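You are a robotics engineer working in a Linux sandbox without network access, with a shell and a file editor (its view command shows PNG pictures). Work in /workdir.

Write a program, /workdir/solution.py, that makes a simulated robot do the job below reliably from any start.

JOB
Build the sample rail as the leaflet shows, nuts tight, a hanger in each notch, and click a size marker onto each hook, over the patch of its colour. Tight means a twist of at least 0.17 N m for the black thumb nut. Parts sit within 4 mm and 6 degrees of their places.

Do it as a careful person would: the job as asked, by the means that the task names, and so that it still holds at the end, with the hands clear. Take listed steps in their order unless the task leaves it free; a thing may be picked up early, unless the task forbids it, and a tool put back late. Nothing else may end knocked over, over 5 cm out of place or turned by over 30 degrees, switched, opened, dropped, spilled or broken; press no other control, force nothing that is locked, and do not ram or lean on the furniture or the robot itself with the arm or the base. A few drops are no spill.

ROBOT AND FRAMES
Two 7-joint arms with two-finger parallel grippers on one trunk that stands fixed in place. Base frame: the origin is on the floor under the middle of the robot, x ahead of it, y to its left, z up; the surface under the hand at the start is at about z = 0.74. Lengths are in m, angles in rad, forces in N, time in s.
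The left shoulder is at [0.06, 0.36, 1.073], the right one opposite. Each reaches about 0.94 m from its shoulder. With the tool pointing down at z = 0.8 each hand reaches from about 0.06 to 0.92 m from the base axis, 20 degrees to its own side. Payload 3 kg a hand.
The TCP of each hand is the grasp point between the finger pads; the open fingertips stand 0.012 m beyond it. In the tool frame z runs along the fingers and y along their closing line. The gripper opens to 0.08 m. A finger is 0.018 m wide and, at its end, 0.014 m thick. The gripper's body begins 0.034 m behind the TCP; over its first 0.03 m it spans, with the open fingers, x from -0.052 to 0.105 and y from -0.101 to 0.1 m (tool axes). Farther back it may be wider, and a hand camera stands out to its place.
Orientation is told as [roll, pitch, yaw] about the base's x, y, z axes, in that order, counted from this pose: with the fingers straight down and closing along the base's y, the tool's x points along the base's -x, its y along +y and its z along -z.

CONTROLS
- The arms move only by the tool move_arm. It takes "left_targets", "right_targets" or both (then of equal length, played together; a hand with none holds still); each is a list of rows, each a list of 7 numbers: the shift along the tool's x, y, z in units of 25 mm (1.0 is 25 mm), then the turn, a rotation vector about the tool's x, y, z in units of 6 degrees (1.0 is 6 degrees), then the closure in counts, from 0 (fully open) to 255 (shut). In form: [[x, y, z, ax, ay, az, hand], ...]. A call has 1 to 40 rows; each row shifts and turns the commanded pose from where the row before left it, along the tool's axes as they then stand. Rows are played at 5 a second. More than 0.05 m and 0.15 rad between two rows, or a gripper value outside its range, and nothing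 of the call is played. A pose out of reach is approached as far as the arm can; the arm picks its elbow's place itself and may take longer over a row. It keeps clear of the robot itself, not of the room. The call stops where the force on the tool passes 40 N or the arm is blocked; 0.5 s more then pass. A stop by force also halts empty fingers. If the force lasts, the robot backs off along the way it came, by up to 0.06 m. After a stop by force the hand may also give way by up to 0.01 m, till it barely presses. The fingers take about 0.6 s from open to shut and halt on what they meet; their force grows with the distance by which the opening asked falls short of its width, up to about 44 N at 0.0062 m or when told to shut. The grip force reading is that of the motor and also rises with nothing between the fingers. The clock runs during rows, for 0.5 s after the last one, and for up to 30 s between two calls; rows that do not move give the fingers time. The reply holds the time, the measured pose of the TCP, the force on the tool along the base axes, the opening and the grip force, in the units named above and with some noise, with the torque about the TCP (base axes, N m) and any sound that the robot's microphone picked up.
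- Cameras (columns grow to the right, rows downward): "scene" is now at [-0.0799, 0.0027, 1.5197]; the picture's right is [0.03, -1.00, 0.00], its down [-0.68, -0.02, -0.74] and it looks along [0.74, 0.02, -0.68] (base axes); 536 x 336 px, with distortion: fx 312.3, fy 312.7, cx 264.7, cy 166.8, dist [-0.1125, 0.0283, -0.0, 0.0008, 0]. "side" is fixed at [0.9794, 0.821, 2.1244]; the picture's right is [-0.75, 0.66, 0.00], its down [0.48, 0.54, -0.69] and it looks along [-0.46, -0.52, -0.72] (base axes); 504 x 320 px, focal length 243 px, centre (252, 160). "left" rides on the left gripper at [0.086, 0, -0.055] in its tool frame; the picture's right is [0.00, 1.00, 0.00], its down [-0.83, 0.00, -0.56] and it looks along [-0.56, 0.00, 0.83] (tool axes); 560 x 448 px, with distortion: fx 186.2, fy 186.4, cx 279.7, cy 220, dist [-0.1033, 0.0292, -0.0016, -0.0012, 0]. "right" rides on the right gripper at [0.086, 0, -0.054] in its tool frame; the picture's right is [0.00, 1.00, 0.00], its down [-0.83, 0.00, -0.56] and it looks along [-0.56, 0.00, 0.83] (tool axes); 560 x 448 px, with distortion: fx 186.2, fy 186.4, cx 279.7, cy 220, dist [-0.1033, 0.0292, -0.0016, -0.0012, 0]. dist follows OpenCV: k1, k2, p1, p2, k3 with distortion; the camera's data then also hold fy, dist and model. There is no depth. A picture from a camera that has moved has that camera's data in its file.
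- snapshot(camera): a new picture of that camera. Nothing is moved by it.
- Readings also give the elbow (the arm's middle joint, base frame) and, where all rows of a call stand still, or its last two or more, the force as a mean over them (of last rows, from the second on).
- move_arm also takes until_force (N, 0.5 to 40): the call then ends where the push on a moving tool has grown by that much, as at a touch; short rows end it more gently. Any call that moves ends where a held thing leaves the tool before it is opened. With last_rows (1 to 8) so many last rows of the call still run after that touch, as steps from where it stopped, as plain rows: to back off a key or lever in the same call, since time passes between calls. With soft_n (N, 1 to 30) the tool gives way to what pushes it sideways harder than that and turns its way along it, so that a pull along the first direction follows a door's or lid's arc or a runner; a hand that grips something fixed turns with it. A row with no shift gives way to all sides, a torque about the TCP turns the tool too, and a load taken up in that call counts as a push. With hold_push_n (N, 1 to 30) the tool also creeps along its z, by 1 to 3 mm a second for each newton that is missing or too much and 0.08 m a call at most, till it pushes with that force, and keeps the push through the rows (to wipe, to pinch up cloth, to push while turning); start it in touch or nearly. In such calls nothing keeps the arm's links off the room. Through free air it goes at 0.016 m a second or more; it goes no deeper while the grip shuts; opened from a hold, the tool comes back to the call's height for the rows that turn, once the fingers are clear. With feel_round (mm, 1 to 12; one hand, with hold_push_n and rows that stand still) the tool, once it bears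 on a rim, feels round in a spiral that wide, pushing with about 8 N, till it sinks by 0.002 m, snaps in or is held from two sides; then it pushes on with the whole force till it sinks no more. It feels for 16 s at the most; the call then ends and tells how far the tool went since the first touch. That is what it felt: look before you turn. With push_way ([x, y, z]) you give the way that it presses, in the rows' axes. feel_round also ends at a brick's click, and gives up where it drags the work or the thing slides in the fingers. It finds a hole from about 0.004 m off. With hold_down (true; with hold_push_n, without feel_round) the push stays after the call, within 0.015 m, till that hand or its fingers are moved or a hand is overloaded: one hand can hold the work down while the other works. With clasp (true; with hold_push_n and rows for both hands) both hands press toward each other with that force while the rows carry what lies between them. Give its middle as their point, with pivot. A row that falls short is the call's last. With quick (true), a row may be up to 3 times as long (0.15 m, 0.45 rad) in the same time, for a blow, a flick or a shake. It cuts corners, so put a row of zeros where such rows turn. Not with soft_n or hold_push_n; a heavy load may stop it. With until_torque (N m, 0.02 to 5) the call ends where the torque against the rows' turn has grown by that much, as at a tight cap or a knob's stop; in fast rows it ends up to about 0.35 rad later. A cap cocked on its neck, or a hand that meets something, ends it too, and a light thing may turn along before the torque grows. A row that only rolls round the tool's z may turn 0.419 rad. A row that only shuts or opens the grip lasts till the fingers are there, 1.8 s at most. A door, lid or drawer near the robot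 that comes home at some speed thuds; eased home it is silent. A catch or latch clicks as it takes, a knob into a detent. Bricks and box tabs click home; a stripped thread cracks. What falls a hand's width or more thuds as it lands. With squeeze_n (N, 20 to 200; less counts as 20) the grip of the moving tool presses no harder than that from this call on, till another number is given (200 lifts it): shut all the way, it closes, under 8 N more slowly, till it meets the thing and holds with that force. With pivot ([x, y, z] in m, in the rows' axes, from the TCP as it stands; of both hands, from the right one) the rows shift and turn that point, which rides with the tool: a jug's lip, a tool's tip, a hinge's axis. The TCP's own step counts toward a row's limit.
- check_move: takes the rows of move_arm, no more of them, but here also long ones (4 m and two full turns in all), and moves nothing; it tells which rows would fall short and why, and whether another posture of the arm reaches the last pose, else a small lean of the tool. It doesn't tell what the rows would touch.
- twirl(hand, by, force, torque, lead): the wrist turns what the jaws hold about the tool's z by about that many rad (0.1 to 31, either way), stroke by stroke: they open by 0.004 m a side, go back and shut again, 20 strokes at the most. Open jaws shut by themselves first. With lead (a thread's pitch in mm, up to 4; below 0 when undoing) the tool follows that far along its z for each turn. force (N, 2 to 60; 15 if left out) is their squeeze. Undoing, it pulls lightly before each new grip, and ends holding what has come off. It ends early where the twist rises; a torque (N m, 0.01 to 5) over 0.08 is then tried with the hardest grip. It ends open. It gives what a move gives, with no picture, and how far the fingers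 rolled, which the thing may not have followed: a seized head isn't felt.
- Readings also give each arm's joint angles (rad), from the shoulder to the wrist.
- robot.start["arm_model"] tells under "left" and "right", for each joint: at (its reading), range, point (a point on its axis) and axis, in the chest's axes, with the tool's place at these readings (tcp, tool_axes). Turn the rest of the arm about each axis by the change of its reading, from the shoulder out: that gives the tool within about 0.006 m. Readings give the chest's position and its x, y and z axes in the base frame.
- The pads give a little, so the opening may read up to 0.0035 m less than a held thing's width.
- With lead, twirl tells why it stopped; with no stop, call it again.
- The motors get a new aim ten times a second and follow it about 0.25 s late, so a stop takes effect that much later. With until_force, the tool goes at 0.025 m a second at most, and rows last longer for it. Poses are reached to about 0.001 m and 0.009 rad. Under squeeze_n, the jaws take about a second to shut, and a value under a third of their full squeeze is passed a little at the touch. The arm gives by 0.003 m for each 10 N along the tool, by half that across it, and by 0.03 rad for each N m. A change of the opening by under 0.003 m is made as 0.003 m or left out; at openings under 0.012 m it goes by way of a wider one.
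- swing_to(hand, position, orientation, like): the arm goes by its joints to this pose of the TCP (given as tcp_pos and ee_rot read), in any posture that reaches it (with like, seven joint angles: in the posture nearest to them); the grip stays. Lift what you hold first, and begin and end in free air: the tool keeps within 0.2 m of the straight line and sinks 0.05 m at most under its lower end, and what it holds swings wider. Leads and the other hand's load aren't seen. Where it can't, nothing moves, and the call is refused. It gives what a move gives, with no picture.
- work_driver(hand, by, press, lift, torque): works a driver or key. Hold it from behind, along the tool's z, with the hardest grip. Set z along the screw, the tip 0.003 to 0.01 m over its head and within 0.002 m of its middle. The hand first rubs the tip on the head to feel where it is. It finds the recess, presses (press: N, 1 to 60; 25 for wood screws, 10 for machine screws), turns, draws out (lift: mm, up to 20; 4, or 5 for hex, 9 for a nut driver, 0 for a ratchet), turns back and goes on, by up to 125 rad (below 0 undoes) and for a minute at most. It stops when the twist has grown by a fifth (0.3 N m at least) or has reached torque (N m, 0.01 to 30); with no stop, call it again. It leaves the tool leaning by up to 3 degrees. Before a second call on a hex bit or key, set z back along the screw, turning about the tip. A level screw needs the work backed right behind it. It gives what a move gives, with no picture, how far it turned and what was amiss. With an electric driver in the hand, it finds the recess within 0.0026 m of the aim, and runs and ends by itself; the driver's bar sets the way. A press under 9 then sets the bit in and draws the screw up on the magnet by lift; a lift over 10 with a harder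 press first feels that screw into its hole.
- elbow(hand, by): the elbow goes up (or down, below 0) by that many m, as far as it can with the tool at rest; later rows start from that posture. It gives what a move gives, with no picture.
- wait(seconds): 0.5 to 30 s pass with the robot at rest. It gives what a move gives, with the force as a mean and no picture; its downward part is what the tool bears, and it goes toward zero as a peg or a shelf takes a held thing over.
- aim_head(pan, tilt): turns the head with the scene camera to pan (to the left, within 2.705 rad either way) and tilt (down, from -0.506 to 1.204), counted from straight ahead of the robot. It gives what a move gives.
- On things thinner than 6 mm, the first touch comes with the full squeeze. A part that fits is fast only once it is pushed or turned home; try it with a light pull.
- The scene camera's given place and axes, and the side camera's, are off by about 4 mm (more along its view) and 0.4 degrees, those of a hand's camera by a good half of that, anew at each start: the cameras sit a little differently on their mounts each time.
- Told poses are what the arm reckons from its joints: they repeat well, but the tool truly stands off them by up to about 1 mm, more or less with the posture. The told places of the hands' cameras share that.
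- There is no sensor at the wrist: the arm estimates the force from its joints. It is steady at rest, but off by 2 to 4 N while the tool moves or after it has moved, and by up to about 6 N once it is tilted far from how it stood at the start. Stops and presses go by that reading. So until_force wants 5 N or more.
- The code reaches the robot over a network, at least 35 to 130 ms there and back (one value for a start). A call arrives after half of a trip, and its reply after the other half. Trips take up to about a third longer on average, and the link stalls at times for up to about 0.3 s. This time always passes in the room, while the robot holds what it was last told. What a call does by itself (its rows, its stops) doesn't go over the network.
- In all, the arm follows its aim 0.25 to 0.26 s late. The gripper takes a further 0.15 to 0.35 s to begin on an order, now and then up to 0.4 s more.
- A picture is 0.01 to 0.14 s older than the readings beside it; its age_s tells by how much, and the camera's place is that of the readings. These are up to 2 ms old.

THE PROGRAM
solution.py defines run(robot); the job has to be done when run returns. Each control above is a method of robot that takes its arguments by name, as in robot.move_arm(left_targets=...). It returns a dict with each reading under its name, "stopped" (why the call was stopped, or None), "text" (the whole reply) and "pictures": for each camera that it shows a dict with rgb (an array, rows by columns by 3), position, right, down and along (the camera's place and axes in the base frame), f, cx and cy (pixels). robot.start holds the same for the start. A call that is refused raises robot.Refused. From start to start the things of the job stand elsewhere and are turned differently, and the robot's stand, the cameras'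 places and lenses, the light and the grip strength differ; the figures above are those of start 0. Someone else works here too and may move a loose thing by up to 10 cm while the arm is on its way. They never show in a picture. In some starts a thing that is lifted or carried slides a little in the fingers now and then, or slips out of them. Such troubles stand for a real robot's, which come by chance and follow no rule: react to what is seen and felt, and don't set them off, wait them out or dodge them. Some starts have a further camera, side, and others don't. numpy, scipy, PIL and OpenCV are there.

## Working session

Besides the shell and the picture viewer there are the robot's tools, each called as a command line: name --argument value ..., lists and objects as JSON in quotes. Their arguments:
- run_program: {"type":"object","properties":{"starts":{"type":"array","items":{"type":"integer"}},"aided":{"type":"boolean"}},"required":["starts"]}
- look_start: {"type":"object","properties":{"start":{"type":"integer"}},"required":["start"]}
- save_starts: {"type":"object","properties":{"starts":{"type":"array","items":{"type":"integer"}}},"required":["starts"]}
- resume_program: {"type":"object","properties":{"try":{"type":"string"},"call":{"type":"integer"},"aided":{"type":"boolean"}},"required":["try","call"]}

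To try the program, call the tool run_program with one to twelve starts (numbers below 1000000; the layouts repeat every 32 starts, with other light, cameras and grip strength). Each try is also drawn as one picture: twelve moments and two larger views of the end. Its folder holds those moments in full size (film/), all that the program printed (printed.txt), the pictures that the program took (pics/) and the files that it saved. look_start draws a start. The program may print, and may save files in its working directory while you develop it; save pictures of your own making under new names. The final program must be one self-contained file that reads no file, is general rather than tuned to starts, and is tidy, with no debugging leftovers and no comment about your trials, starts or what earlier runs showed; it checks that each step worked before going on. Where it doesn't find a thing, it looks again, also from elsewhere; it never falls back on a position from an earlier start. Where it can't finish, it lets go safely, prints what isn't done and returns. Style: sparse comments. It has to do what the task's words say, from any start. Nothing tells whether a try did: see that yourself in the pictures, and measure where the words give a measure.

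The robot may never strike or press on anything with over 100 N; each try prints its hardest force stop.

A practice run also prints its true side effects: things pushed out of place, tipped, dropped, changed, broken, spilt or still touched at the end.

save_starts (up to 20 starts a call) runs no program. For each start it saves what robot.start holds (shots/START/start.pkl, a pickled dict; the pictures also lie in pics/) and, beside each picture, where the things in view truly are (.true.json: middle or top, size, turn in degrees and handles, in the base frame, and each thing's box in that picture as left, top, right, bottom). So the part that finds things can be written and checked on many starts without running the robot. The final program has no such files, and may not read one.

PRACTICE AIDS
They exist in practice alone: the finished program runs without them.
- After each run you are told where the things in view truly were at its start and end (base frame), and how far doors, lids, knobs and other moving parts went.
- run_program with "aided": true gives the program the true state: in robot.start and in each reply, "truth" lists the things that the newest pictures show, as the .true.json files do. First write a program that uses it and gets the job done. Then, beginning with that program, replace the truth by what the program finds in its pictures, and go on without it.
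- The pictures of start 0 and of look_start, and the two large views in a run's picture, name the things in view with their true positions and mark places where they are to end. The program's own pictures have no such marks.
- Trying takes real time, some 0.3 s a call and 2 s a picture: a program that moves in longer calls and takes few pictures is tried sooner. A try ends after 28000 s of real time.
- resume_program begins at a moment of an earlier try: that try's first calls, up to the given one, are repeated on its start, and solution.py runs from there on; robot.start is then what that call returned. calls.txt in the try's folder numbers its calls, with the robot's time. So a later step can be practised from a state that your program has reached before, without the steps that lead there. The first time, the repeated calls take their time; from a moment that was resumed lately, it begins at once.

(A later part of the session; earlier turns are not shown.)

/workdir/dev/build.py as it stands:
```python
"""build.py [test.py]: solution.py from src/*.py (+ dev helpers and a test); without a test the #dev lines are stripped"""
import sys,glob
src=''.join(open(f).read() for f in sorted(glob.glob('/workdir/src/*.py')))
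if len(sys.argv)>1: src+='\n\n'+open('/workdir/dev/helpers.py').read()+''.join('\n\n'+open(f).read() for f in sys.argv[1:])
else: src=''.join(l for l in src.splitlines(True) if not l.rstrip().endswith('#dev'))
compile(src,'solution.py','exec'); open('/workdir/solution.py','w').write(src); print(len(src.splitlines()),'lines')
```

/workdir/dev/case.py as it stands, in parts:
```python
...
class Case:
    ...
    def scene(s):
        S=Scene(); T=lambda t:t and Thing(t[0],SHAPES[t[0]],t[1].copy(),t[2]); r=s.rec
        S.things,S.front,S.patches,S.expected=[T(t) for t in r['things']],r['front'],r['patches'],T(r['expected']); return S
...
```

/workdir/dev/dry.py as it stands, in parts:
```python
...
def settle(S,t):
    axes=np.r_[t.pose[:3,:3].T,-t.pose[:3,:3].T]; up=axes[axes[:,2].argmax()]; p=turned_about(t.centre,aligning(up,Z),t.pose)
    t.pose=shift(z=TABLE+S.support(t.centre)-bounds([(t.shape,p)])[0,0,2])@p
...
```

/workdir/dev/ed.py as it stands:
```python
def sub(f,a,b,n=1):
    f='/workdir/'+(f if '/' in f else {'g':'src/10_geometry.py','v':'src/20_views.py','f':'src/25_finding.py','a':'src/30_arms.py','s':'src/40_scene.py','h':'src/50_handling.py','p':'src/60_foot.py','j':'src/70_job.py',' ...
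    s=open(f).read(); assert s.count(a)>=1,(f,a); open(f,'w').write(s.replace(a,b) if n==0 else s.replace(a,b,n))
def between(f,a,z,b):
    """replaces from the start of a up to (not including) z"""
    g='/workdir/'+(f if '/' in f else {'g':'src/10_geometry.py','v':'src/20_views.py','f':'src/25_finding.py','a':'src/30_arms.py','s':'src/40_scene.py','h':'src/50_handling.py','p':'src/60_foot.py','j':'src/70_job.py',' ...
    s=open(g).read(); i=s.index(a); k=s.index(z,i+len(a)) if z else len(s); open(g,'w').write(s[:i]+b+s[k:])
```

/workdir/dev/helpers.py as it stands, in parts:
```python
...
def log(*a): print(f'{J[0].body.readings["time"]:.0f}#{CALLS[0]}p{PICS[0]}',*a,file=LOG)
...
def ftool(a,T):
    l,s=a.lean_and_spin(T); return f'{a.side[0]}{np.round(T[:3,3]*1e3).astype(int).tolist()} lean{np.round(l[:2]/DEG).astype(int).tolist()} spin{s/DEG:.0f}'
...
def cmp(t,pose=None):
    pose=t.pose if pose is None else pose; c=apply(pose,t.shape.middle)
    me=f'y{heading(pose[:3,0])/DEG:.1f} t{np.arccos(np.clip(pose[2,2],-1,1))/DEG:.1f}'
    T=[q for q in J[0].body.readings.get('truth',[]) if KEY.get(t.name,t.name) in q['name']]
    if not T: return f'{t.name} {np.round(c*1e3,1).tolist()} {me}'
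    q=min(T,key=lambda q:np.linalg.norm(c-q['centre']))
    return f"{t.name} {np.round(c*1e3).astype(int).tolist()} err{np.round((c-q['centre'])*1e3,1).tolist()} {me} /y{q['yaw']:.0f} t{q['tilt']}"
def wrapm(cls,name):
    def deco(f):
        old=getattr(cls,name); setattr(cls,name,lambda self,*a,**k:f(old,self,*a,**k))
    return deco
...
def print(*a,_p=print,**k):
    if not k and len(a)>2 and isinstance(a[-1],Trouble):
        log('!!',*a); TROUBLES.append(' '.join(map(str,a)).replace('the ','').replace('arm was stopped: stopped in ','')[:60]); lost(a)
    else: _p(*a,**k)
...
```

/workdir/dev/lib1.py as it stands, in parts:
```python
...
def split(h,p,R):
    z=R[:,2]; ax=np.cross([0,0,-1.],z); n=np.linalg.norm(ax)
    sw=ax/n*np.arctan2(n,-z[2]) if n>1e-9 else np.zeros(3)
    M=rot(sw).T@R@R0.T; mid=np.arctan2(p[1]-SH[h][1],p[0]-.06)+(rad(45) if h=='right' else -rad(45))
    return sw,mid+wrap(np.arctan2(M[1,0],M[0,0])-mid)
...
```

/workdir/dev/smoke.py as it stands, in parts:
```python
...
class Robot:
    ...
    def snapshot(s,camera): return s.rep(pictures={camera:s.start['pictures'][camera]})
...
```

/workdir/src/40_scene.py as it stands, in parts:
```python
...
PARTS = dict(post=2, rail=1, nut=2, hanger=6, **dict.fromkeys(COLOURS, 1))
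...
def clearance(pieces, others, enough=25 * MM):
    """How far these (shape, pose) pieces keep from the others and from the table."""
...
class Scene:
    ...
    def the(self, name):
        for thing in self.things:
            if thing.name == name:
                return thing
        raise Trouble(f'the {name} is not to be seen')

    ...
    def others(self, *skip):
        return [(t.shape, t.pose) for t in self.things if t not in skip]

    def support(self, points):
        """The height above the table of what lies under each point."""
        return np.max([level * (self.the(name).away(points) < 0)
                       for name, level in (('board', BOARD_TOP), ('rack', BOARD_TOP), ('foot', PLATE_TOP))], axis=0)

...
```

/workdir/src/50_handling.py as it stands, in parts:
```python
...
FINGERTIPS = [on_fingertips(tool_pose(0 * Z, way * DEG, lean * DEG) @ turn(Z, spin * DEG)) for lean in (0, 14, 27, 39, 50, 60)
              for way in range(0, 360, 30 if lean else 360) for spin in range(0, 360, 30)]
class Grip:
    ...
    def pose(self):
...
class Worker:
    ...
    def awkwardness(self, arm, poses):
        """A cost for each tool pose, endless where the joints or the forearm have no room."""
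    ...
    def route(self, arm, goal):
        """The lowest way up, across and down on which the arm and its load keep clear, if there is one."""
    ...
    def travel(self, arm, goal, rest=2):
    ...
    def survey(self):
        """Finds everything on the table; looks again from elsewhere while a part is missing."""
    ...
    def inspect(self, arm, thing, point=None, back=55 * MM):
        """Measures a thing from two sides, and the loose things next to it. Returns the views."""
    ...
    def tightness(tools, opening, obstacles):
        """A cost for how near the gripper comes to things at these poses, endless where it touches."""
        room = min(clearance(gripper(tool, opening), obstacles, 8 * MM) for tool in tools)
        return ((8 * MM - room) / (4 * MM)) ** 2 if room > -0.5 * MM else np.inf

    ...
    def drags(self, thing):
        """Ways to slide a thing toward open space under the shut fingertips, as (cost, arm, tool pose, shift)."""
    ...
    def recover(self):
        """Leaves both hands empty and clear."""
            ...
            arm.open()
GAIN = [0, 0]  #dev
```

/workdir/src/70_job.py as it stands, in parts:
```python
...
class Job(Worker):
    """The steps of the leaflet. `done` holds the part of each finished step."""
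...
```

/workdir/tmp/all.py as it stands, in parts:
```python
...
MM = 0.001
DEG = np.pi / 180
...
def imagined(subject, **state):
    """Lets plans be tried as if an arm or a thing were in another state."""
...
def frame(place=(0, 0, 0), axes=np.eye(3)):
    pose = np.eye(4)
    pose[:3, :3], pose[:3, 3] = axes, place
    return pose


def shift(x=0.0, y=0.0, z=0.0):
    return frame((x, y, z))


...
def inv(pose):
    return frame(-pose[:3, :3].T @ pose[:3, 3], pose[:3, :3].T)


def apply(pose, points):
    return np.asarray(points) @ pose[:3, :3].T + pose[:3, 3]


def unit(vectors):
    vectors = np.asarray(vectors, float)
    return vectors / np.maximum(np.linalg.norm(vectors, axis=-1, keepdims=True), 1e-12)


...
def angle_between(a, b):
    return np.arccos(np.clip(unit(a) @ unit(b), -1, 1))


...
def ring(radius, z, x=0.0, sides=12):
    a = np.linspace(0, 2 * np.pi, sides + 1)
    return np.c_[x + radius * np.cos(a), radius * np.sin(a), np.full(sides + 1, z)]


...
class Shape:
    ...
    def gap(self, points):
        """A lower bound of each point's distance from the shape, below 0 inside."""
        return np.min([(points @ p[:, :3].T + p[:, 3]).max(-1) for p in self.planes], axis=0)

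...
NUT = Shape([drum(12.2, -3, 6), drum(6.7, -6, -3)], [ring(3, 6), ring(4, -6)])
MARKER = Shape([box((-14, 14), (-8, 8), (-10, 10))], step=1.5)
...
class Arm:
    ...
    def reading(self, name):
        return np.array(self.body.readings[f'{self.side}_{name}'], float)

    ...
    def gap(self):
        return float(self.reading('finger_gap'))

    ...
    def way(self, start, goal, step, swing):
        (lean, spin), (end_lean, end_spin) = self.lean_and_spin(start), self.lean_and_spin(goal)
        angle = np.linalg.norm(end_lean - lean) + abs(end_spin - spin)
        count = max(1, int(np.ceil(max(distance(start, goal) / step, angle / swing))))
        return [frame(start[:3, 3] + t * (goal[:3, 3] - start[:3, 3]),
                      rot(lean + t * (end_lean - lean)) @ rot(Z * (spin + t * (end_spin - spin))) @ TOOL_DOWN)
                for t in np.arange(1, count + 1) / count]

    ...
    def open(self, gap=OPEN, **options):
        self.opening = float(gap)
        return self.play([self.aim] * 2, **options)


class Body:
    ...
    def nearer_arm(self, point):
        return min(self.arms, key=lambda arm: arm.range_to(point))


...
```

```bash
cd /workdir; grep -n "==\|!!\|DROP" runs/038_start429/log.txt | sed -n 8,18p; grep -n "wait" runs/038_start429/calls.txt | sed -n 8,13p; grep -n "wait" runs/038_start430/calls.txt | sed -n 13,16p; cat src/10_geometry.py | sed -n 95,257p
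```

```text
63:432#207p49 == nut 1 cpu101 [0.1, 0.2]
73:474#233p56 == tight nut 1 cpu108 [0.1, 0.6]
79:652#247p59 == nut 2 cpu109 [0.1, 0.2]
89:706#278p66 == tight nut 2 cpu115 [0.3, 0.2]
97:952#296p69 == hanger 0 cpu117 [0.3, -0.2]
103:977#309p72 !! hanger 0 - the left arm was stopped: stopped in row 21 (left hand): the held thing left the tool; the commanded pose is now the measured one
104:979#311p73   DROP hanger from [794.5, 289.9, 864.2] [0.0, -0.0, 16.9] at [759.6, 20.3, 949.2] [-15.6, 16.5, 135.8] truth []
106:1018#328p78 == hanger 0 cpu132 [-0.3, -0.1]
110:1031#336p82 !! hanger 0 - no grip on the hanger will do
112:1068#351p87 == hanger 0 cpu148 [-0.2, -0.0]
116:1082#359p91 !! hanger 0 - no grip on the hanger will do
233:233 473.6 s wait
247:247 651.5 s wait
278:278 706.4 s wait
296:296 952.5 s wait
310:310 979.2 s wait
328:328 1017.7 s wait
380:380 1059.3 s wait
398:398 1098.0 s wait
416:416 1139.3 s wait
440:440 1200.0 s wait

def aligning(a, b):
    """The least rotation that takes direction a to b."""
    return rot(unit(np.cross(a, b)) * angle_between(a, b))


def distance(a, b):
    return np.linalg.norm(a[:3, 3] - b[:3, 3])


def tool_pose(place, yaw=0.0, pitch=0.0):
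    return frame(place, rot(Z * yaw) @ rot(Y * pitch) @ TOOL_DOWN)


# ---------------------------------------------------------------- shapes of the parts (given in mm)

def box(xs, ys, zs):
    return np.array(list(itertools.product(xs, ys, zs)), float)


def ring(radius, z, x=0.0, sides=12):
    a = np.linspace(0, 2 * np.pi, sides + 1)
    return np.c_[x + radius * np.cos(a), radius * np.sin(a), np.full(sides + 1, z)]


def drum(radius, bottom, top, x=0.0):
    return np.r_[ring(radius, bottom, x), ring(radius, top, x)]


def slab(outline, thickness):
    return np.array([(x, y, z) for x, z in outline for y in (-thickness / 2, thickness / 2)], float)


def square(x, y, z, half_x, half_y):
    return [(x + i * half_x, y + j * half_y, z) for i, j in ((-1, -1), (1, -1), (1, 1), (-1, 1), (-1, -1))]


class Shape:
    """A union of convex solids and of lines drawn on them, with sample points along all edges."""

    def __init__(self, solids, lines=(), step=2.0):
        hulls = [ConvexHull(np.asarray(s, float) * MM) for s in solids]
        self.planes = [np.unique(h.equations.round(7), axis=0) for h in hulls]
        self.solids = [h.points[h.vertices] for h in hulls]
        self.corners = np.concatenate(self.solids or [np.zeros((1, 3))])
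        self.middle, self.half = (self.corners.min(0) + self.corners.max(0)) / 2, np.ptp(self.corners, axis=0) / 2
        self.radius = np.linalg.norm(self.half)
        self.step = step * MM
        rows = []
        for k, hull in enumerate(hulls):
            for i, neighbours in enumerate(hull.neighbors):
                for j in neighbours[neighbours > i]:
                    normals = hull.equations[[i, j], :3]
                    if normals[0] @ normals[1] < 0.99:
                        ends = hull.points[np.intersect1d(hull.simplices[i], hull.simplices[j])]
                        edge = self._samples(*ends, normals)
                        for other in self.planes[:k] + self.planes[k + 1:]:
                            edge = edge[(edge[:, :3] @ other[:, :3].T + other[:, 3]).max(1) > 0.05 * MM]
                        rows.append(edge)
        for line in lines:
            line = np.asarray(line, float) * MM
            rows += [self._samples(a, b, np.zeros((2, 3))) for a, b in zip(line, line[1:])]
        rows = np.concatenate(rows)
        self.points, self.tangents, self.normals = rows[:, :3], rows[:, 3:6], rows[:, 6:].reshape(-1, 2, 3)
        self.sharp = (self.normals[:, 0] * self.normals[:, 1]).sum(1) < 0.6

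    def _samples(self, a, b, normals):
        n = max(1, round(np.linalg.norm(b - a) / self.step))
        points = a + np.outer((np.arange(n) + 0.5) / n, b - a)
        return np.c_[points, np.tile(np.r_[(b - a) / n, normals.ravel()], (n, 1))]

    def details(self):
        """A bar without the long edges of its body, which any straight line would match."""
        length, rest = self.half.argmax(), copy.copy(self)
        body = self.solids[0][:, length]
        keep = (np.abs(unit(self.tangents)[:, length]) < 0.95) | (np.abs(self.points[:, length] - body.mean()) > np.ptp(body) / 2)
        rest.points, rest.tangents, rest.normals, rest.sharp = (a[keep] for a in (self.points, self.tangents, self.normals, self.sharp))
        return rest

    def gap(self, points):
        """A lower bound of each point's distance from the shape, below 0 inside."""
        return np.min([(points @ p[:, :3].T + p[:, 3]).max(-1) for p in self.planes], axis=0)

    def least_gap(self, points, enough):
        near = (np.abs(points - self.middle) < self.half + enough).all(1)
        return self.gap(points[near]).min(initial=enough) if near.any() else enough

    def hides(self, points, eye, margin):
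        """Which of the points the shape, grown by margin, hides from the eye."""
        hidden = np.zeros(len(points), bool)
        if np.linalg.norm(np.cross(unit(points - eye), self.middle - eye), axis=1).min(initial=9) > self.radius + margin:
            return hidden
        for p in self.planes:
            near = points @ p[:, :3].T + p[:, 3] - margin
            rate = (eye - points) @ p[:, :3].T + 1e-12
            enter = np.where(rate < 0, -near / rate, 0).max(1)
            leave = np.where(rate > 0, -near / rate, 1).min(1)
            hidden |= enter < leave
        return hidden


SOCKET_X, SOCKET_TOP, PLATE_TOP = 148 * MM, 39 * MM, 10 * MM
POST_LENGTH, STUD_LENGTH, EYE_HEIGHT, NOTCH_FLOOR = 160 * MM, 26 * MM, 14 * MM, 14 * MM
NUT_HEIGHT, BOARD_TOP, RIB_TOP = 12 * MM, 8 * MM, 16 * MM
HANGER_DROP, HANGER_PITCH = 116 * MM, 36 * MM
NOTCHES = (np.arange(6) - 2.5) * 40 * MM
PATCHES = np.array([(x, -46 * MM, PLATE_TOP) for x in NOTCHES])

FOOT = Shape([box((-172, 172), (-60, 60), (0, 10))]
             + [box((x - 13.5, x + 13.5), (-13.5, 13.5), (10, 39)) for x in (-148, 148)],
             [square(x / MM, -46, 10, 9.5, 8.5) for x in NOTCHES], step=3)
POST = Shape([box((-9, 9), (-9, 9), (0, 160)), drum(2.5, 160, 186)])
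RAIL = Shape([box((-137, 137), (-4.2, 4.2), (0, 14))]
             + [box((x - 11, x + 11), (-9, 9), (0, 14)) for x in (-148, 148)]
             + [slab([(x - 15, 14), (x + 15, 14), (x + 10, 18), (x - 10, 18)], 8) for x in range(-120, 121, 40)],
             [ring(4.2, z, x) for x in (-148, 148) for z in (0, 14)])
NUT = Shape([drum(12.2, -3, 6), drum(6.7, -6, -3)], [ring(3, 6), ring(4, -6)])
MARKER = Shape([box((-14, 14), (-8, 8), (-10, 10))], step=1.5)
HANGER = Shape([slab(outline, 7) for outline in (
    [(-116, -116), (116, -116), (117, -109), (-117, -109)],
    [(-19, -61), (19, -61), (19, -49.5), (-19, -49.5)],
    [(-10, -49.5), (4, -49.5), (-8, -26), (-17, -26)],
    [(-17, -26), (-8, -26), (-5.5, 0), (-13.5, 0)],
    [(-13.5, 0), (13.5, 0), (12, 6), (-12, 6)],
    [(5.5, 0), (13.5, 0), (14, -12), (8, -14)],
    *([(s * 19, -61), (s * 19, -49.5), (s * 117, -85), (s * 112, -95)] for s in (-1, 1)),
    *([(s * 117, -85), (s * 120, -94), (s * 117, -109), (s * 112, -109), (s * 112, -95)] for s in (-1, 1)))]
    + [slab([(-8, 6), (8, 6), (6, 13), (-6, 13)], 3)])
HANGER_CORE = np.concatenate([np.linspace((a, 0, b), (c, 0, d), n) for a, b, c, d, n in (
    (-114, -112, 114, -112, 13), (-114, -92, -19, -56, 7), (114, -92, 19, -56, 7), (-2, -52, -12, -26, 3),
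    (-11, -14, -9, 2, 2), (0, 4, 10, -8, 2))]) * MM
BOARD = Shape([box((-165, 165), (-105, 105), (0, 8))]
              + [box((x - 4, x + 4), (y, 95), (8, 16)) for x, y in ((-100, -42), (0, -42), (100, 61))], step=4)
RACK = Shape([box((-125, 125), (-111, 111), (0, 8))], step=6)
PEGS = Shape([box((x - 6, x + 6), (-100, 100), (8, 26)) for x in (-60, 60)], step=6)
LEAFLET = Shape([box((0, 3), (-211, 211), (0, 300))], step=8)
CLUTTER = Shape([box((-20, 200), (215, 700), (0, 100))], step=10)
EDGE = Shape([], [[(0, -400, 0), (0, 400, 0)]], step=6)
PADS = Shape([], [[(9.9, s * 42.6, 7.8), (9.9, s * 48.5, 7.8), (9.9, s * 48.5, -5.7), (-8.1, s * 48.5, -5.7),
                   (-8.1, s * 40.6, -5.7)] for s in (-1, 1)], step=1)
FINGER = Shape([box((-10, 10), (0, 13.5), (-7, 11.5)),
                np.r_[box((-10, 10), (8, 14), (-7,)), box((-11, 11), (10, 27), (-25, -34))]])
PALM = Shape([box((-23, 23), (-102, 102), (-120, -34)), box((-52, -23), (-17, 17), (-85, -44)),
              drum(45, -260, -120)], step=5)
CAMERA = Shape([slab([(89, -48), (108, -70), (92, -86), (72, -62)], 28),
                slab([(80, -64), (80, -80), (23, -104), (23, -90)], 14)], step=4)
FOREARM = Shape([drum(52, -55, 130)[:, [0, 2, 1]], np.r_[box((-48, 48), (55, 125), (0,)), drum(60, 200, 390)]], step=15)


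def gripper(pose, gap):
    """The gripper's pieces with their poses; the camera comes last."""
    return [(FINGER, pose @ shift(y=gap / 2)), (FINGER, pose @ turn(Z, np.pi) @ shift(y=gap / 2)),
            (PALM, pose), (CAMERA, pose)]


def resting(shape, attitude, level):
    """The shape's pose with its middle over the origin and its underside `level` above the table."""
    pose = attitude @ frame(-shape.middle)
    return shift(z=TABLE + level - apply(pose, shape.corners)[:, 2].min()) @ pose


def turned_about(point, rotation, pose):
    return frame(point, rotation) @ frame(-point) @ pose
```

```bash
cd /workdir; cp -r src tmp/src_bak_ctx10
cd dev; python - <<'E'
from ed import *
between('h','    def drag(self, thing):','    def put_back','''    def slide(self, arm, tool, move):
        """Presses the shut fingertips on what lies under this tool pose and draws it along."""
        above = shift(z=10 * MM) @ tool
        arm.open(0)
        self.travel(arm, above)
        arm.settle(frame(-unit(move) * MM) @ above)
        if arm.move(shift(z=-18 * MM) @ arm.aim, step=2 * MM, until_force=6):
            arm.move(frame(move) @ arm.aim, step=6 * MM, until_force=25)
        arm.move(shift(z=12 * MM) @ arm.aim, step=6 * MM)

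    def drag(self, thing):
        """Draws a thing that no grip reaches toward open space, if there is a way."""
        for _, arm, tool, move in sorted(self.drags(thing), key=lambda drag: drag[0])[:30]:
            with imagined(arm, opening=0), imagined(arm.other, grip=None):
                reached = all(self.route(arm, frame(end + 10 * MM * Z) @ tool) for end in (0 * move, move))
            if reached:
                return self.slide(arm, tool, move)
        return None

''')
E
cat ed.py; cat >> helpers.py <<'E'
@wrapm(Worker,'slide')
def _(old,self,arm,tool,move):
    t=min((t for t in self.scene.things if t.name in PARTS and not t.built),key=lambda t:t.shape.gap(apply(inv(t.pose),tool[:3,3]+tool[:3,2]*.012)))
    self.body.snapshot('scene'); b=cmp(t); F=[]; mv=arm.move
    def spy(*a,**k):
        r=mv(*a,**k)
        if 'until_force' in k: F.append((np.round(arm.reading('ft_force')).tolist(),round((arm.pose-tool)[2,3]*1e3,1),bool(r)))
        return r
    arm.move=spy
    try: old(self,arm,tool,move)
    finally: del arm.move
    self.body.snapshot('scene'); log('  slide',ftool(arm,tool),np.round(move[:2]*1e3),F,'|',b,'->',cmp(t,frame(move)@t.pose))
E
cat > ../tests/drag.py <<'E'
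def run(robot):
    J[0]=job=Job(robot); S=job.scene
    try:
        job.survey(); rng=np.random.default_rng(int(abs(S.the('foot').pose[1,3])*1e6))
        parts=[t for t in S.things if t.shape in(NUT,MARKER)]
        for t in parts:
          try:
            arm=job.body.nearer_arm(t.centre); job.inspect(arm,t); others=S.others(t)
            room=lambda m:clearance([(t.shape,frame(m+4*MM*Z)@t.pose)],others,4*MM)
            ways=[w for w in ring(35,0,sides=16)[1:]*MM if all(room(w*k/4)>2*MM for k in(1,2,3,4))]
            off=[w for w in ways if S.support(t.centre+w)==0]
            if off and rng.random()<.4: ways=off
            tools=[frame(top)@a for top in t.tops for a in FINGERTIPS]
            lean=rng.choice([0,14,27,39,50]); tools=[x for x in tools if abs(angle_between(-Z,x[:3,2])/DEG-lean)<3]
            done=False
            for _ in range(60*bool(ways)):
                tool,w=tools[rng.integers(len(tools))],ways[rng.integers(len(ways))]
                ps=[frame(w*k/3)@tool for k in range(4)]
                if job.awkwardness(arm,ps).max()+job.tightness(ps,6*MM,others)<12 and job.route(arm,shift(z=.01)@tool):
                    job.slide(arm,tool,w); t.pose=frame(w)@t.pose; done=True; break
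            if not done: log('none',t.name,lean)
          except Trouble as e: log('!!',e)
        job.recover()
    except Exception: log(traceback.format_exc()); print(traceback.format_exc()[-600:])
E
cd ..; python dev/build.py tests/drag.py; python dev/smoke.py 40 | tail -5
```

```text
def sub(f,a,b,n=1):
    f='/workdir/'+(f if '/' in f else {'g':'src/10_geometry.py','v':'src/20_views.py','f':'src/25_finding.py','a':'src/30_arms.py','s':'src/40_scene.py','h':'src/50_handling.py','p':'src/60_foot.py','j':'src/70_job.py','d':'dev/helpers.py'}[f])
    s=open(f).read(); assert s.count(a)>=1,(f,a); open(f,'w').write(s.replace(a,b) if n==0 else s.replace(a,b,n))
def between(f,a,z,b):
    """replaces from the start of a up to (not including) z"""
    g='/workdir/'+(f if '/' in f else {'g':'src/10_geometry.py','v':'src/20_views.py','f':'src/25_finding.py','a':'src/30_arms.py','s':'src/40_scene.py','h':'src/50_handling.py','p':'src/60_foot.py','j':'src/70_job.py','d':'dev/helpers.py'}[f])
    s=open(g).read(); i=s.index(a); k=s.index(z,i+len(a)) if z else len(s); open(g,'w').write(s[:i]+b+s[k:])
2420 lines
  File "/workdir/solution.py", line 805, in call
    raise Trouble(f'{name} was refused: {refusal}') from refusal
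<run_path>.Trouble: move_arm was refused: enough
```

run_program --starts '[18,21,23,24]' --aided true

```text
start 18: the program ran to its end; ended at 218 s after 116 calls; force stops 0; side effects: none; picture: runs/039_start18/film.png
truly, at the start (base frame, m): rail foot middle [0.751, 0.037, 0.759], turned -108.0 degrees; rail post middle [0.713, -0.25, 0.765], turned -90.0 degrees; rail post middle [0.713, -0.298, 0.765], turned -90.0 degrees; notched rail middle [0.755, -0.202, 0.765], turned 0.0 degrees; small hanger middle [0.725, 0.466, 0.812], turned -2.0 degrees; small hanger middle [0.724, 0.43, 0.812], turned -2.0 degrees; small hanger middle [0.723, 0.394, 0.812], turned -2.0 degrees; small hanger middle [0.721, 0.358, 0.812], turned -2.0 degrees; small hanger middle [0.72, 0.322, 0.812], turned -2.0 degrees; small hanger middle [0.719, 0.286, 0.812], turned -2.0 degrees; black thumb nut middle [0.865, -0.248, 0.754], turned 180.0 degrees; black thumb nut middle [0.865, -0.302, 0.754], turned 180.0 degrees; yellow size marker middle [0.716, -0.343, 0.756], turned -91.0 degrees; orange size marker middle [0.614, -0.384, 0.756], turned 0.0 degrees; red size marker middle [0.836, -0.355, 0.758], turned 0.0 degrees; purple size marker middle [0.721, -0.398, 0.753], turned 111.0 degrees
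truly, at the end (base frame, m): rail foot middle [0.751, 0.037, 0.759], turned -108.0 degrees; rail post middle [0.713, -0.25, 0.765], turned -90.0 degrees; rail post middle [0.713, -0.298, 0.765], turned -90.0 degrees; notched rail middle [0.755, -0.202, 0.765], turned 0.0 degrees; small hanger middle [0.725, 0.466, 0.812], turned -2.0 degrees; small hanger middle [0.724, 0.43, 0.812], turned -2.0 degrees; small hanger middle [0.723, 0.394, 0.812], turned -2.0 degrees; small hanger middle [0.721, 0.358, 0.812], turned -2.0 degrees; small hanger middle [0.72, 0.322, 0.812], turned -2.0 degrees; small hanger middle [0.719, 0.286, 0.812], turned -2.0 degrees; black thumb nut middle [0.865, -0.248, 0.754], turned 180.0 degrees; black thumb nut middle [0.862, -0.301, 0.754], turned 179.0 degrees; yellow size marker middle [0.717, -0.344, 0.756], turned -90.0 degrees; orange size marker middle [0.614, -0.384, 0.756], turned 1.0 degrees; red size marker middle [0.836, -0.355, 0.758], turned 1.0 degrees; purple size marker middle [0.67, -0.416, 0.748], turned 85.0 degrees

start 21: the program ran to its end; ended at 289 s after 148 calls; force stops 0; side effects: none; picture: runs/039_start21/film.png
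truly, at the start (base frame, m): rail foot middle [0.718, 0.039, 0.759], turned -58.0 degrees; rail post middle [0.72, -0.249, 0.765], turned -91.0 degrees; rail post middle [0.719, -0.297, 0.765], turned -91.0 degrees; notched rail middle [0.762, -0.202, 0.765], turned -1.0 degrees; small hanger middle [0.788, 0.468, 0.812], turned 5.0 degrees; small hanger middle [0.791, 0.433, 0.812], turned 5.0 degrees; small hanger middle [0.794, 0.397, 0.812], turned 5.0 degrees; small hanger middle [0.797, 0.361, 0.812], turned 5.0 degrees; small hanger middle [0.8, 0.325, 0.812], turned 5.0 degrees; small hanger middle [0.803, 0.289, 0.812], turned 5.0 degrees; black thumb nut middle [0.872, -0.249, 0.754], turned 179.0 degrees; black thumb nut middle [0.852, -0.323, 0.754], turned 51.0 degrees; yellow size marker middle [0.785, -0.382, 0.756], turned -136.0 degrees; orange size marker middle [0.605, -0.376, 0.756], turned 174.0 degrees; red size marker middle [0.849, -0.381, 0.756], turned 67.0 degrees; purple size marker middle [0.679, -0.354, 0.758], turned -1.0 degrees
truly, at the end (base frame, m): rail foot middle [0.718, 0.039, 0.759], turned -58.0 degrees; rail post middle [0.72, -0.249, 0.765], turned -91.0 degrees; rail post middle [0.719, -0.297, 0.765], turned -91.0 degrees; notched rail middle [0.762, -0.202, 0.765], turned -1.0 degrees; small hanger middle [0.788, 0.468, 0.812], turned 5.0 degrees; small hanger middle [0.791, 0.433, 0.812], turned 5.0 degrees; small hanger middle [0.794, 0.397, 0.812], turned 5.0 degrees; small hanger middle [0.797, 0.361, 0.812], turned 5.0 degrees; small hanger middle [0.8, 0.325, 0.812], turned 5.0 degrees; small hanger middle [0.803, 0.289, 0.812], turned 5.0 degrees; black thumb nut middle [0.872, -0.249, 0.754], turned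 179.0 degrees; black thumb nut middle [0.852, -0.322, 0.754], turned 52.0 degrees; yellow size marker middle [0.785, -0.382, 0.756], turned -136.0 degrees; orange size marker middle [0.603, -0.401, 0.75], turned 176.0 degrees; red size marker middle [0.849, -0.381, 0.756], turned 67.0 degrees; purple size marker middle [0.679, -0.354, 0.758], turned 2.0 degrees

start 23: the program ran to its end; ended at 269 s after 138 calls; force stops 0; side effects: none; picture: runs/039_start23/film.png
truly, at the start (base frame, m): rail foot middle [0.76, -0.087, 0.759], turned 167.0 degrees; rail post middle [0.713, -0.35, 0.765], turned -90.0 degrees; rail post middle [0.713, -0.398, 0.765], turned -90.0 degrees; notched rail middle [0.755, -0.302, 0.765], turned 0.0 degrees; small hanger middle [0.75, 0.365, 0.812], turned -7.0 degrees; small hanger middle [0.745, 0.329, 0.812], turned -7.0 degrees; small hanger middle [0.741, 0.293, 0.812], turned -7.0 degrees; small hanger middle [0.736, 0.258, 0.812], turned -7.0 degrees; small hanger middle [0.732, 0.222, 0.812], turned -7.0 degrees; small hanger middle [0.728, 0.186, 0.812], turned -7.0 degrees; black thumb nut middle [0.818, -0.494, 0.748], turned -137.0 degrees; black thumb nut middle [0.896, -0.4, 0.754], turned -107.0 degrees; yellow size marker middle [0.782, -0.455, 0.758], turned 0.0 degrees; orange size marker middle [0.59, -0.388, 0.756], turned 140.0 degrees; red size marker middle [0.836, -0.455, 0.758], turned 0.0 degrees; purple size marker middle [0.674, -0.455, 0.758], turned 0.0 degrees
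truly, at the end (base frame, m): rail foot middle [0.76, -0.087, 0.759], turned 167.0 degrees; rail post middle [0.713, -0.35, 0.765], turned -90.0 degrees; rail post middle [0.713, -0.398, 0.765], turned -90.0 degrees; notched rail middle [0.755, -0.302, 0.765], turned 0.0 degrees; small hanger middle [0.75, 0.365, 0.812], turned -7.0 degrees; small hanger middle [0.745, 0.329, 0.812], turned -7.0 degrees; small hanger middle [0.741, 0.293, 0.812], turned -7.0 degrees; small hanger middle [0.736, 0.258, 0.812], turned -7.0 degrees; small hanger middle [0.732, 0.222, 0.812], turned -7.0 degrees; small hanger middle [0.728, 0.186, 0.812], turned -7.0 degrees; black thumb nut middle [0.818, -0.494, 0.748], turned -137.0 degrees; black thumb nut middle [0.896, -0.401, 0.754], turned -107.0 degrees; yellow size marker middle [0.786, -0.432, 0.756], turned -9.0 degrees; orange size marker middle [0.584, -0.389, 0.754], turned 138.0 degrees; red size marker middle [0.835, -0.455, 0.758], turned 0.0 degrees; purple size marker middle [0.671, -0.457, 0.758], turned 1.0 degrees

start 24: the program ran to its end; ended at 244 s after 127 calls; force stops 0; side effects: none; picture: runs/039_start24/film.png
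truly, at the start (base frame, m): rail foot middle [0.735, -0.018, 0.759], turned 88.0 degrees; rail post middle [0.713, -0.3, 0.765], turned -90.0 degrees; rail post middle [0.713, -0.348, 0.765], turned -90.0 degrees; notched rail middle [0.755, -0.252, 0.765], turned 0.0 degrees; small hanger middle [0.77, 0.388, 0.812], turned -2.0 degrees; small hanger middle [0.769, 0.352, 0.812], turned -2.0 degrees; small hanger middle [0.767, 0.316, 0.812], turned -2.0 degrees; small hanger middle [0.766, 0.28, 0.812], turned -2.0 degrees; small hanger middle [0.764, 0.244, 0.812], turned -2.0 degrees; small hanger middle [0.763, 0.208, 0.812], turned -2.0 degrees; black thumb nut middle [0.896, -0.297, 0.754], turned -7.0 degrees; black thumb nut middle [0.836, -0.35, 0.754], turned -17.0 degrees; yellow size marker middle [0.782, -0.433, 0.756], turned 94.0 degrees; orange size marker middle [0.585, -0.339, 0.754], turned -168.0 degrees; red size marker middle [0.833, -0.432, 0.756], turned -178.0 degrees; purple size marker middle [0.674, -0.405, 0.758], turned 0.0 degrees
truly, at the end (base frame, m): rail foot middle [0.735, -0.018, 0.759], turned 88.0 degrees; rail post middle [0.713, -0.3, 0.765], turned -90.0 degrees; rail post middle [0.713, -0.348, 0.765], turned -90.0 degrees; notched rail middle [0.755, -0.252, 0.765], turned 0.0 degrees; small hanger middle [0.77, 0.388, 0.812], turned -2.0 degrees; small hanger middle [0.769, 0.352, 0.812], turned -2.0 degrees; small hanger middle [0.767, 0.316, 0.812], turned -2.0 degrees; small hanger middle [0.766, 0.28, 0.812], turned -2.0 degrees; small hanger middle [0.764, 0.244, 0.812], turned -2.0 degrees; small hanger middle [0.763, 0.208, 0.812], turned -2.0 degrees; black thumb nut middle [0.896, -0.297, 0.754],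 turned -7.0 degrees; black thumb nut middle [0.836, -0.351, 0.754], turned -17.0 degrees; yellow size marker middle [0.782, -0.434, 0.756], turned 94.0 degrees; orange size marker middle [0.585, -0.339, 0.754], turned -169.0 degrees; red size marker middle [0.832, -0.433, 0.756], turned -177.0 degrees; purple size marker middle [0.674, -0.404, 0.758], turned 2.0 degrees
```

```bash
cd /workdir; grep -h "slide\|none\|!!" runs/039_*/log.txt | cut -c1-260 | sed 's/\.0\b//g; s/, /,/g'
```

```text
73#28p10   slide r[715,-349,776] lean[0,0] spin0 [ 32. -13.] [([-0,2,2],np.float64(0.5),True),([-0,1,1],np.float64(-0.3),False)] | yellow [715,-343,756] err[-0.6,-0,0] y89.8 t90 /y-91 t90 -> yellow [748,-356,756] err[30.7,-
94#43p15   slide r[625,-378,781] lean[14,-23] spin-90 [-13.  32.] [([0,1,2],np.float64(0.9),True),([2,1,1],np.float64(1.6),False)] | orange [614,-384,756] err[-0.4,0.1,0] y-179.5 t90 /y0 t90 -> orange [600,-352,756] err[-13.8,
122#58p19   slide r[830,-352,786] lean[43,-25] spin30 [ -0. -35.] [([1,2,3],np.float64(0.6),True),([0,2,2],np.float64(0.9),False)] | red [835,-355,758] err[-0.6,-0,0] y179.7 t0 /y0 t0 -> red [835,-390,758] err[-0.6,-35,0
130#63p21 !! the purple is not where it should be
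154#77p25   slide r[891,-355,786] lean[34,-20] spin90 [-25.  25.] [([1,1,2],np.float64(0.6),True),([1,1,2],np.float64(0.6),False)] | blue [889.3,-355,758] y-179.9 t0 -> blue [864.6,-330.3,758] y-179.9 t0
179#94p30   slide r[662,-345,779] lean[0,39] spin-0 [-32. -13.] [([-1,1,4],np.float64(0.3),True),([1,2,2],np.float64(-0),False)] | green [661.5,-345,756] y70.1 t90 -> green [629.1,-358.4,756] y70.1 t90
188#99p32 none nut 39
210#113p36   slide r[877,-293,775] lean[12,-7] spin0 [-25.  25.] [([0,2,4],np.float64(0.4),True),([-0,0,2],np.float64(0.1),False)] | nut [864,-302,754] err[-0.7,-0.2,0] y-0 t0 /y180 t0 -> nut [840,-277,754] err[-22.4,23.6,
81#30p10   slide r[785,-384,778] lean[50,0] spin90 [-13. -32.] [([1,-3,0],np.float64(2),True),([2,0,2],np.float64(2.2),False)] | yellow [785,-381,756] err[-0.2,0.8,0] y43.8 t90 /y-136 t90 -> yellow [771,-414,756] err[-13.6,
114#47p15   slide r[605,-376,779] lean[34,-20] spin-120 [ -0. -35.] [([1,-1,-0],np.float64(0.4),True),([1,0,0],np.float64(0.5),False)] | orange [605,-375,756] err[0.1,0.7,0] y174.5 t90 /y174 t90 -> orange [605,-410,756] err[2.
146#66p20   slide r[847,-383,778] lean[43,-25] spin60 [ 32. -13.] [([0,-1,2],np.float64(2.6),True),([-0,-1,1],np.float64(2.4),False)] | red [849,-380,756] err[-0.4,1.1,0] y67.6 t90 /y67 t90 -> red [881,-393,756] err[32,-12.
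172#81p24   slide r[691,-350,786] lean[39,0] spin120 [ 13. -32.] [([0,-2,-1],np.float64(0.6),True),([-0,-2,-1],np.float64(1.1),False)] | purple [679,-353,758] err[0.4,0.8,0] y179.2 t0 /y-1 t0 -> purple [693,-385,758] err[13.8,
202#98p29   slide r[805,-343,778] lean[-23,-13] spin120 [ 25. -25.] [([-0,1,2],np.float64(0.4),True),([0,2,2],np.float64(0.3),False)] | blue [798.4,-340.5,756] y177.8 t90 -> blue [823.2,-365.2,756] y177.8 t90
232#115p34   slide r[728,-372,776] lean[0,0] spin150 [ 25. -25.] [([-0,0,-0],np.float64(0.4),True),([2,-1,3],np.float64(1.6),False)] | green [728,-371.5,756] y-148.8 t90 -> green [752.7,-396.3,756] y-148.8 t90
255#130p38   slide r[847,-322,772] lean[0,0] spin30 [ 0. 35.] [([1,0,0],np.float64(-0.2),True),([0,0,-1],np.float64(-0.5),False)] | nut [851,-322,754] err[-0.6,1.1,0] y-0.1 t0 /y51 t0 -> nut [851,-287,754] err[-0.6,35.1,0]
281#145p42   slide r[874,-250,775] lean[-13,-23] spin150 [ 32. -13.] [([-1,2,2],np.float64(-0.5),True),([-1,3,1],np.float64(-0.2),False)] | nut [871,-248,754] err[-0.6,0.7,0] y-0 t0 /y179 t0 -> nut [904,-262,754] err[31.8,-
72#26p9   slide r[781,-453,784] lean[14,-23] spin-60 [13. 32.] [([-0,-1,-1],np.float64(1.2),True),([-2,0,1],np.float64(2.2),False)] | yellow [782,-455,758] err[-0.5,-0.3,0] y-179.5 t0 /y0 t0 -> yellow [795,-423,758] err[8.9,9
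102#43p14   slide r[594,-392,780] lean[-7,-12] spin-90 [-32. -13.] [([-0,1,0],np.float64(0),True),([-2,1,-1],np.float64(0),False)] | orange [589,-388,756] err[-0.6,-0.2,0.5] y140.1 t89.7 /y140 t90 -> orange [557,-402,756] err[
130#58p18   slide r[843,-453,782] lean[23,-14] spin60 [-35.   0.] [([-1,-2,0],np.float64(0.6),True),([-0,1,3],np.float64(2.5),False)] | red [836,-455,758] err[-0.3,-0.3,0] y-179.7 t0 /y0 t0 -> red [801,-455,758] err[-34.3,-0.
154#73p22   slide r[679,-455,780] lean[0,0] spin120 [-13. -32.] [([-0,1,0],np.float64(0.4),True),([-1,2,1],np.float64(0.6),False)] | purple [674,-455,758] err[-0.2,-0.1,0] y179.9 t0 /y0 t0 -> purple [660,-487,758] err[-10.6,-
181#90p27   slide r[893,-340,778] lean[14,-23] spin30 [-32. -13.] [([-1,-1,1],np.float64(0.6),True),([0,1,-1],np.float64(0.3),False)] | blue [890.3,-341,756] y129 t90 -> blue [858,-354.4,756] y129 t90
204#103p31   slide r[750,-432,782] lean[43,-25] spin-120 [-25. -25.] [([0,-2,0],np.float64(0.3),True),([0,-2,-1],np.float64(0.1),False)] | green [746.1,-430.8,758] y-166.8 t0 -> green [721.4,-455.5,758] y-166.8 t0
232#118p35   slide r[899,-403,777] lean[-23,-13] spin-90 [-35.   0.] [([0,2,-1],np.float64(-0),True),([-0,4,-1],np.float64(0.1),False)] | nut [896,-400,754] err[-0.5,-0.2,0] y-0.1 t0 /y-107 t0 -> nut [861,-400,754] err[-35.5
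261#135p39   slide r[813,-495,766] lean[0,0] spin-120 [-25. -25.] [([-0,1,-0],np.float64(3.2),True),([-0,2,0],np.float64(3.5),False)] | nut [817,-494,749] err[-0.6,-0.1,0.5] y-0.1 t20.7 /y-137 t21 -> nut [793,-519,749] err[-25.3,
74#26p9   slide r[778,-429,782] lean[43,-25] spin30 [ 25. -25.] [([1,1,1],np.float64(1.5),True),([0,1,0],np.float64(0.5),False)] | yellow [783,-432,756] err[0.8,0.6,0] y94.5 t90 /y94 t90 -> yellow [808,-457,756] err[25.6,-23.
104#43p14   slide r[573,-344,776] lean[-7,12] spin120 [-32. -13.] [([-0,-0,1],np.float64(4),True),([-0,-0,0],np.float64(3.3),False)] | orange [585,-339,755] err[0.2,0.3,1.2] y-169.2 t95.6 /y-168 t95 -> orange [553,-352,755] err[
129#59p19   slide r[834,-432,776] lean[0,0] spin-90 [-13. -32.] [([-1,-1,2],np.float64(1.2),True),([-0,1,-1],np.float64(0.4),False)] | red [834,-432,756] err[0.7,-0.1,0] y2.2 t90 /y-178 t90 -> red [820,-464,756] err[-11.7,-31
152#74p23   slide r[671,-403,784] lean[20,-34] spin-60 [-32. -13.] [([-2,-0,1],np.float64(1.9),True),([1,0,0],np.float64(1.5),False)] | purple [675,-404,758] err[0.5,0.6,0] y178.7 t0 /y0 t0 -> purple [642,-418,758] err[-31.8,
174#87p27   slide r[887,-433,778] lean[14,-23] spin30 [13. 32.] [([-1,-1,2],np.float64(1.5),True),([-0,-1,-0],np.float64(1.2),False)] | blue [881.6,-429.3,756] y124.1 t90 -> blue [895,-397,756] y124.1 t90
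200#104p32   slide r[742,-452,778] lean[-39,0] spin60 [ -0. -35.] [([-2,-3,2],np.float64(1.3),True),([-2,1,-1],np.float64(0.6),False)] | green [731.9,-445.4,753] y-37.9 t76.1 -> green [731.9,-480.4,753] y-37.9 t76.1
227#119p36   slide r[836,-349,775] lean[0,-39] spin180 [ 32. -13.] [([-1,-2,1],np.float64(0.9),True),([0,1,-2],np.float64(0.8),False)] | nut [837,-349,754] err[0.6,0.5,0] y-0 t0 /y-17 t0 -> nut [869,-363,754] err[32.9,-11.8
237#124p38 none nut 14
```

```bash
cd /workdir/dev; python - <<'E'
from ed import *
sub('h','''            arm.move(frame(move) @ arm.aim, step=6 * MM, until_force=25)
''','''            if MODE[0] == 0:
                arm.move(shift(z=-2.5 * MM) @ arm.aim, rest=1)
                arm.move(frame(move) @ arm.aim, step=6 * MM, until_force=25)
            else:
                arm.move(arm.aim, arm.aim, arm.aim, frame(move) @ arm.aim, step=3 * MM, hold_push_n=MODE[0], push_way=list(-arm.aim[2, :3]))
''')
sub('h','GAIN = [0, 0]  #dev','GAIN = [0, 0]  #dev\nMODE = [0]  #dev')
sub('d',"if 'until_force' in k: F.append((np.round(arm.reading('ft_force')).tolist(),round((arm.pose-tool)[2,3]*1e3,1),bool(r)))","if 'until_force' in k or 'hold_push_n' in k: F.append((np.round(arm.reading('ft_force')).astype(int).tolist(),round(float((arm.pose-tool)[2,3])*1e3,1),int(bool(r))))")
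sub('d',"F,'|',b,'->',cmp(t,frame(move)@t.pose))","MODE,F,'|',b.split('err')[0],b.split('/')[-1],'->',cmp(t,frame(move)@t.pose).split('err')[-1])")
sub('tests/drag.py',"job.slide(arm","MODE[0]=int(rng.choice([0,0,6,10])); job.slide(arm")
sub('tests/drag.py',"if t.shape in(NUT,MARKER)]","if t.shape in(NUT,MARKER) and t.name not in('blue','green')]")
E
cd ..; python dev/build.py tests/drag.py; python dev/smoke.py 40 | tail -2
```

```text
2425 lines
```

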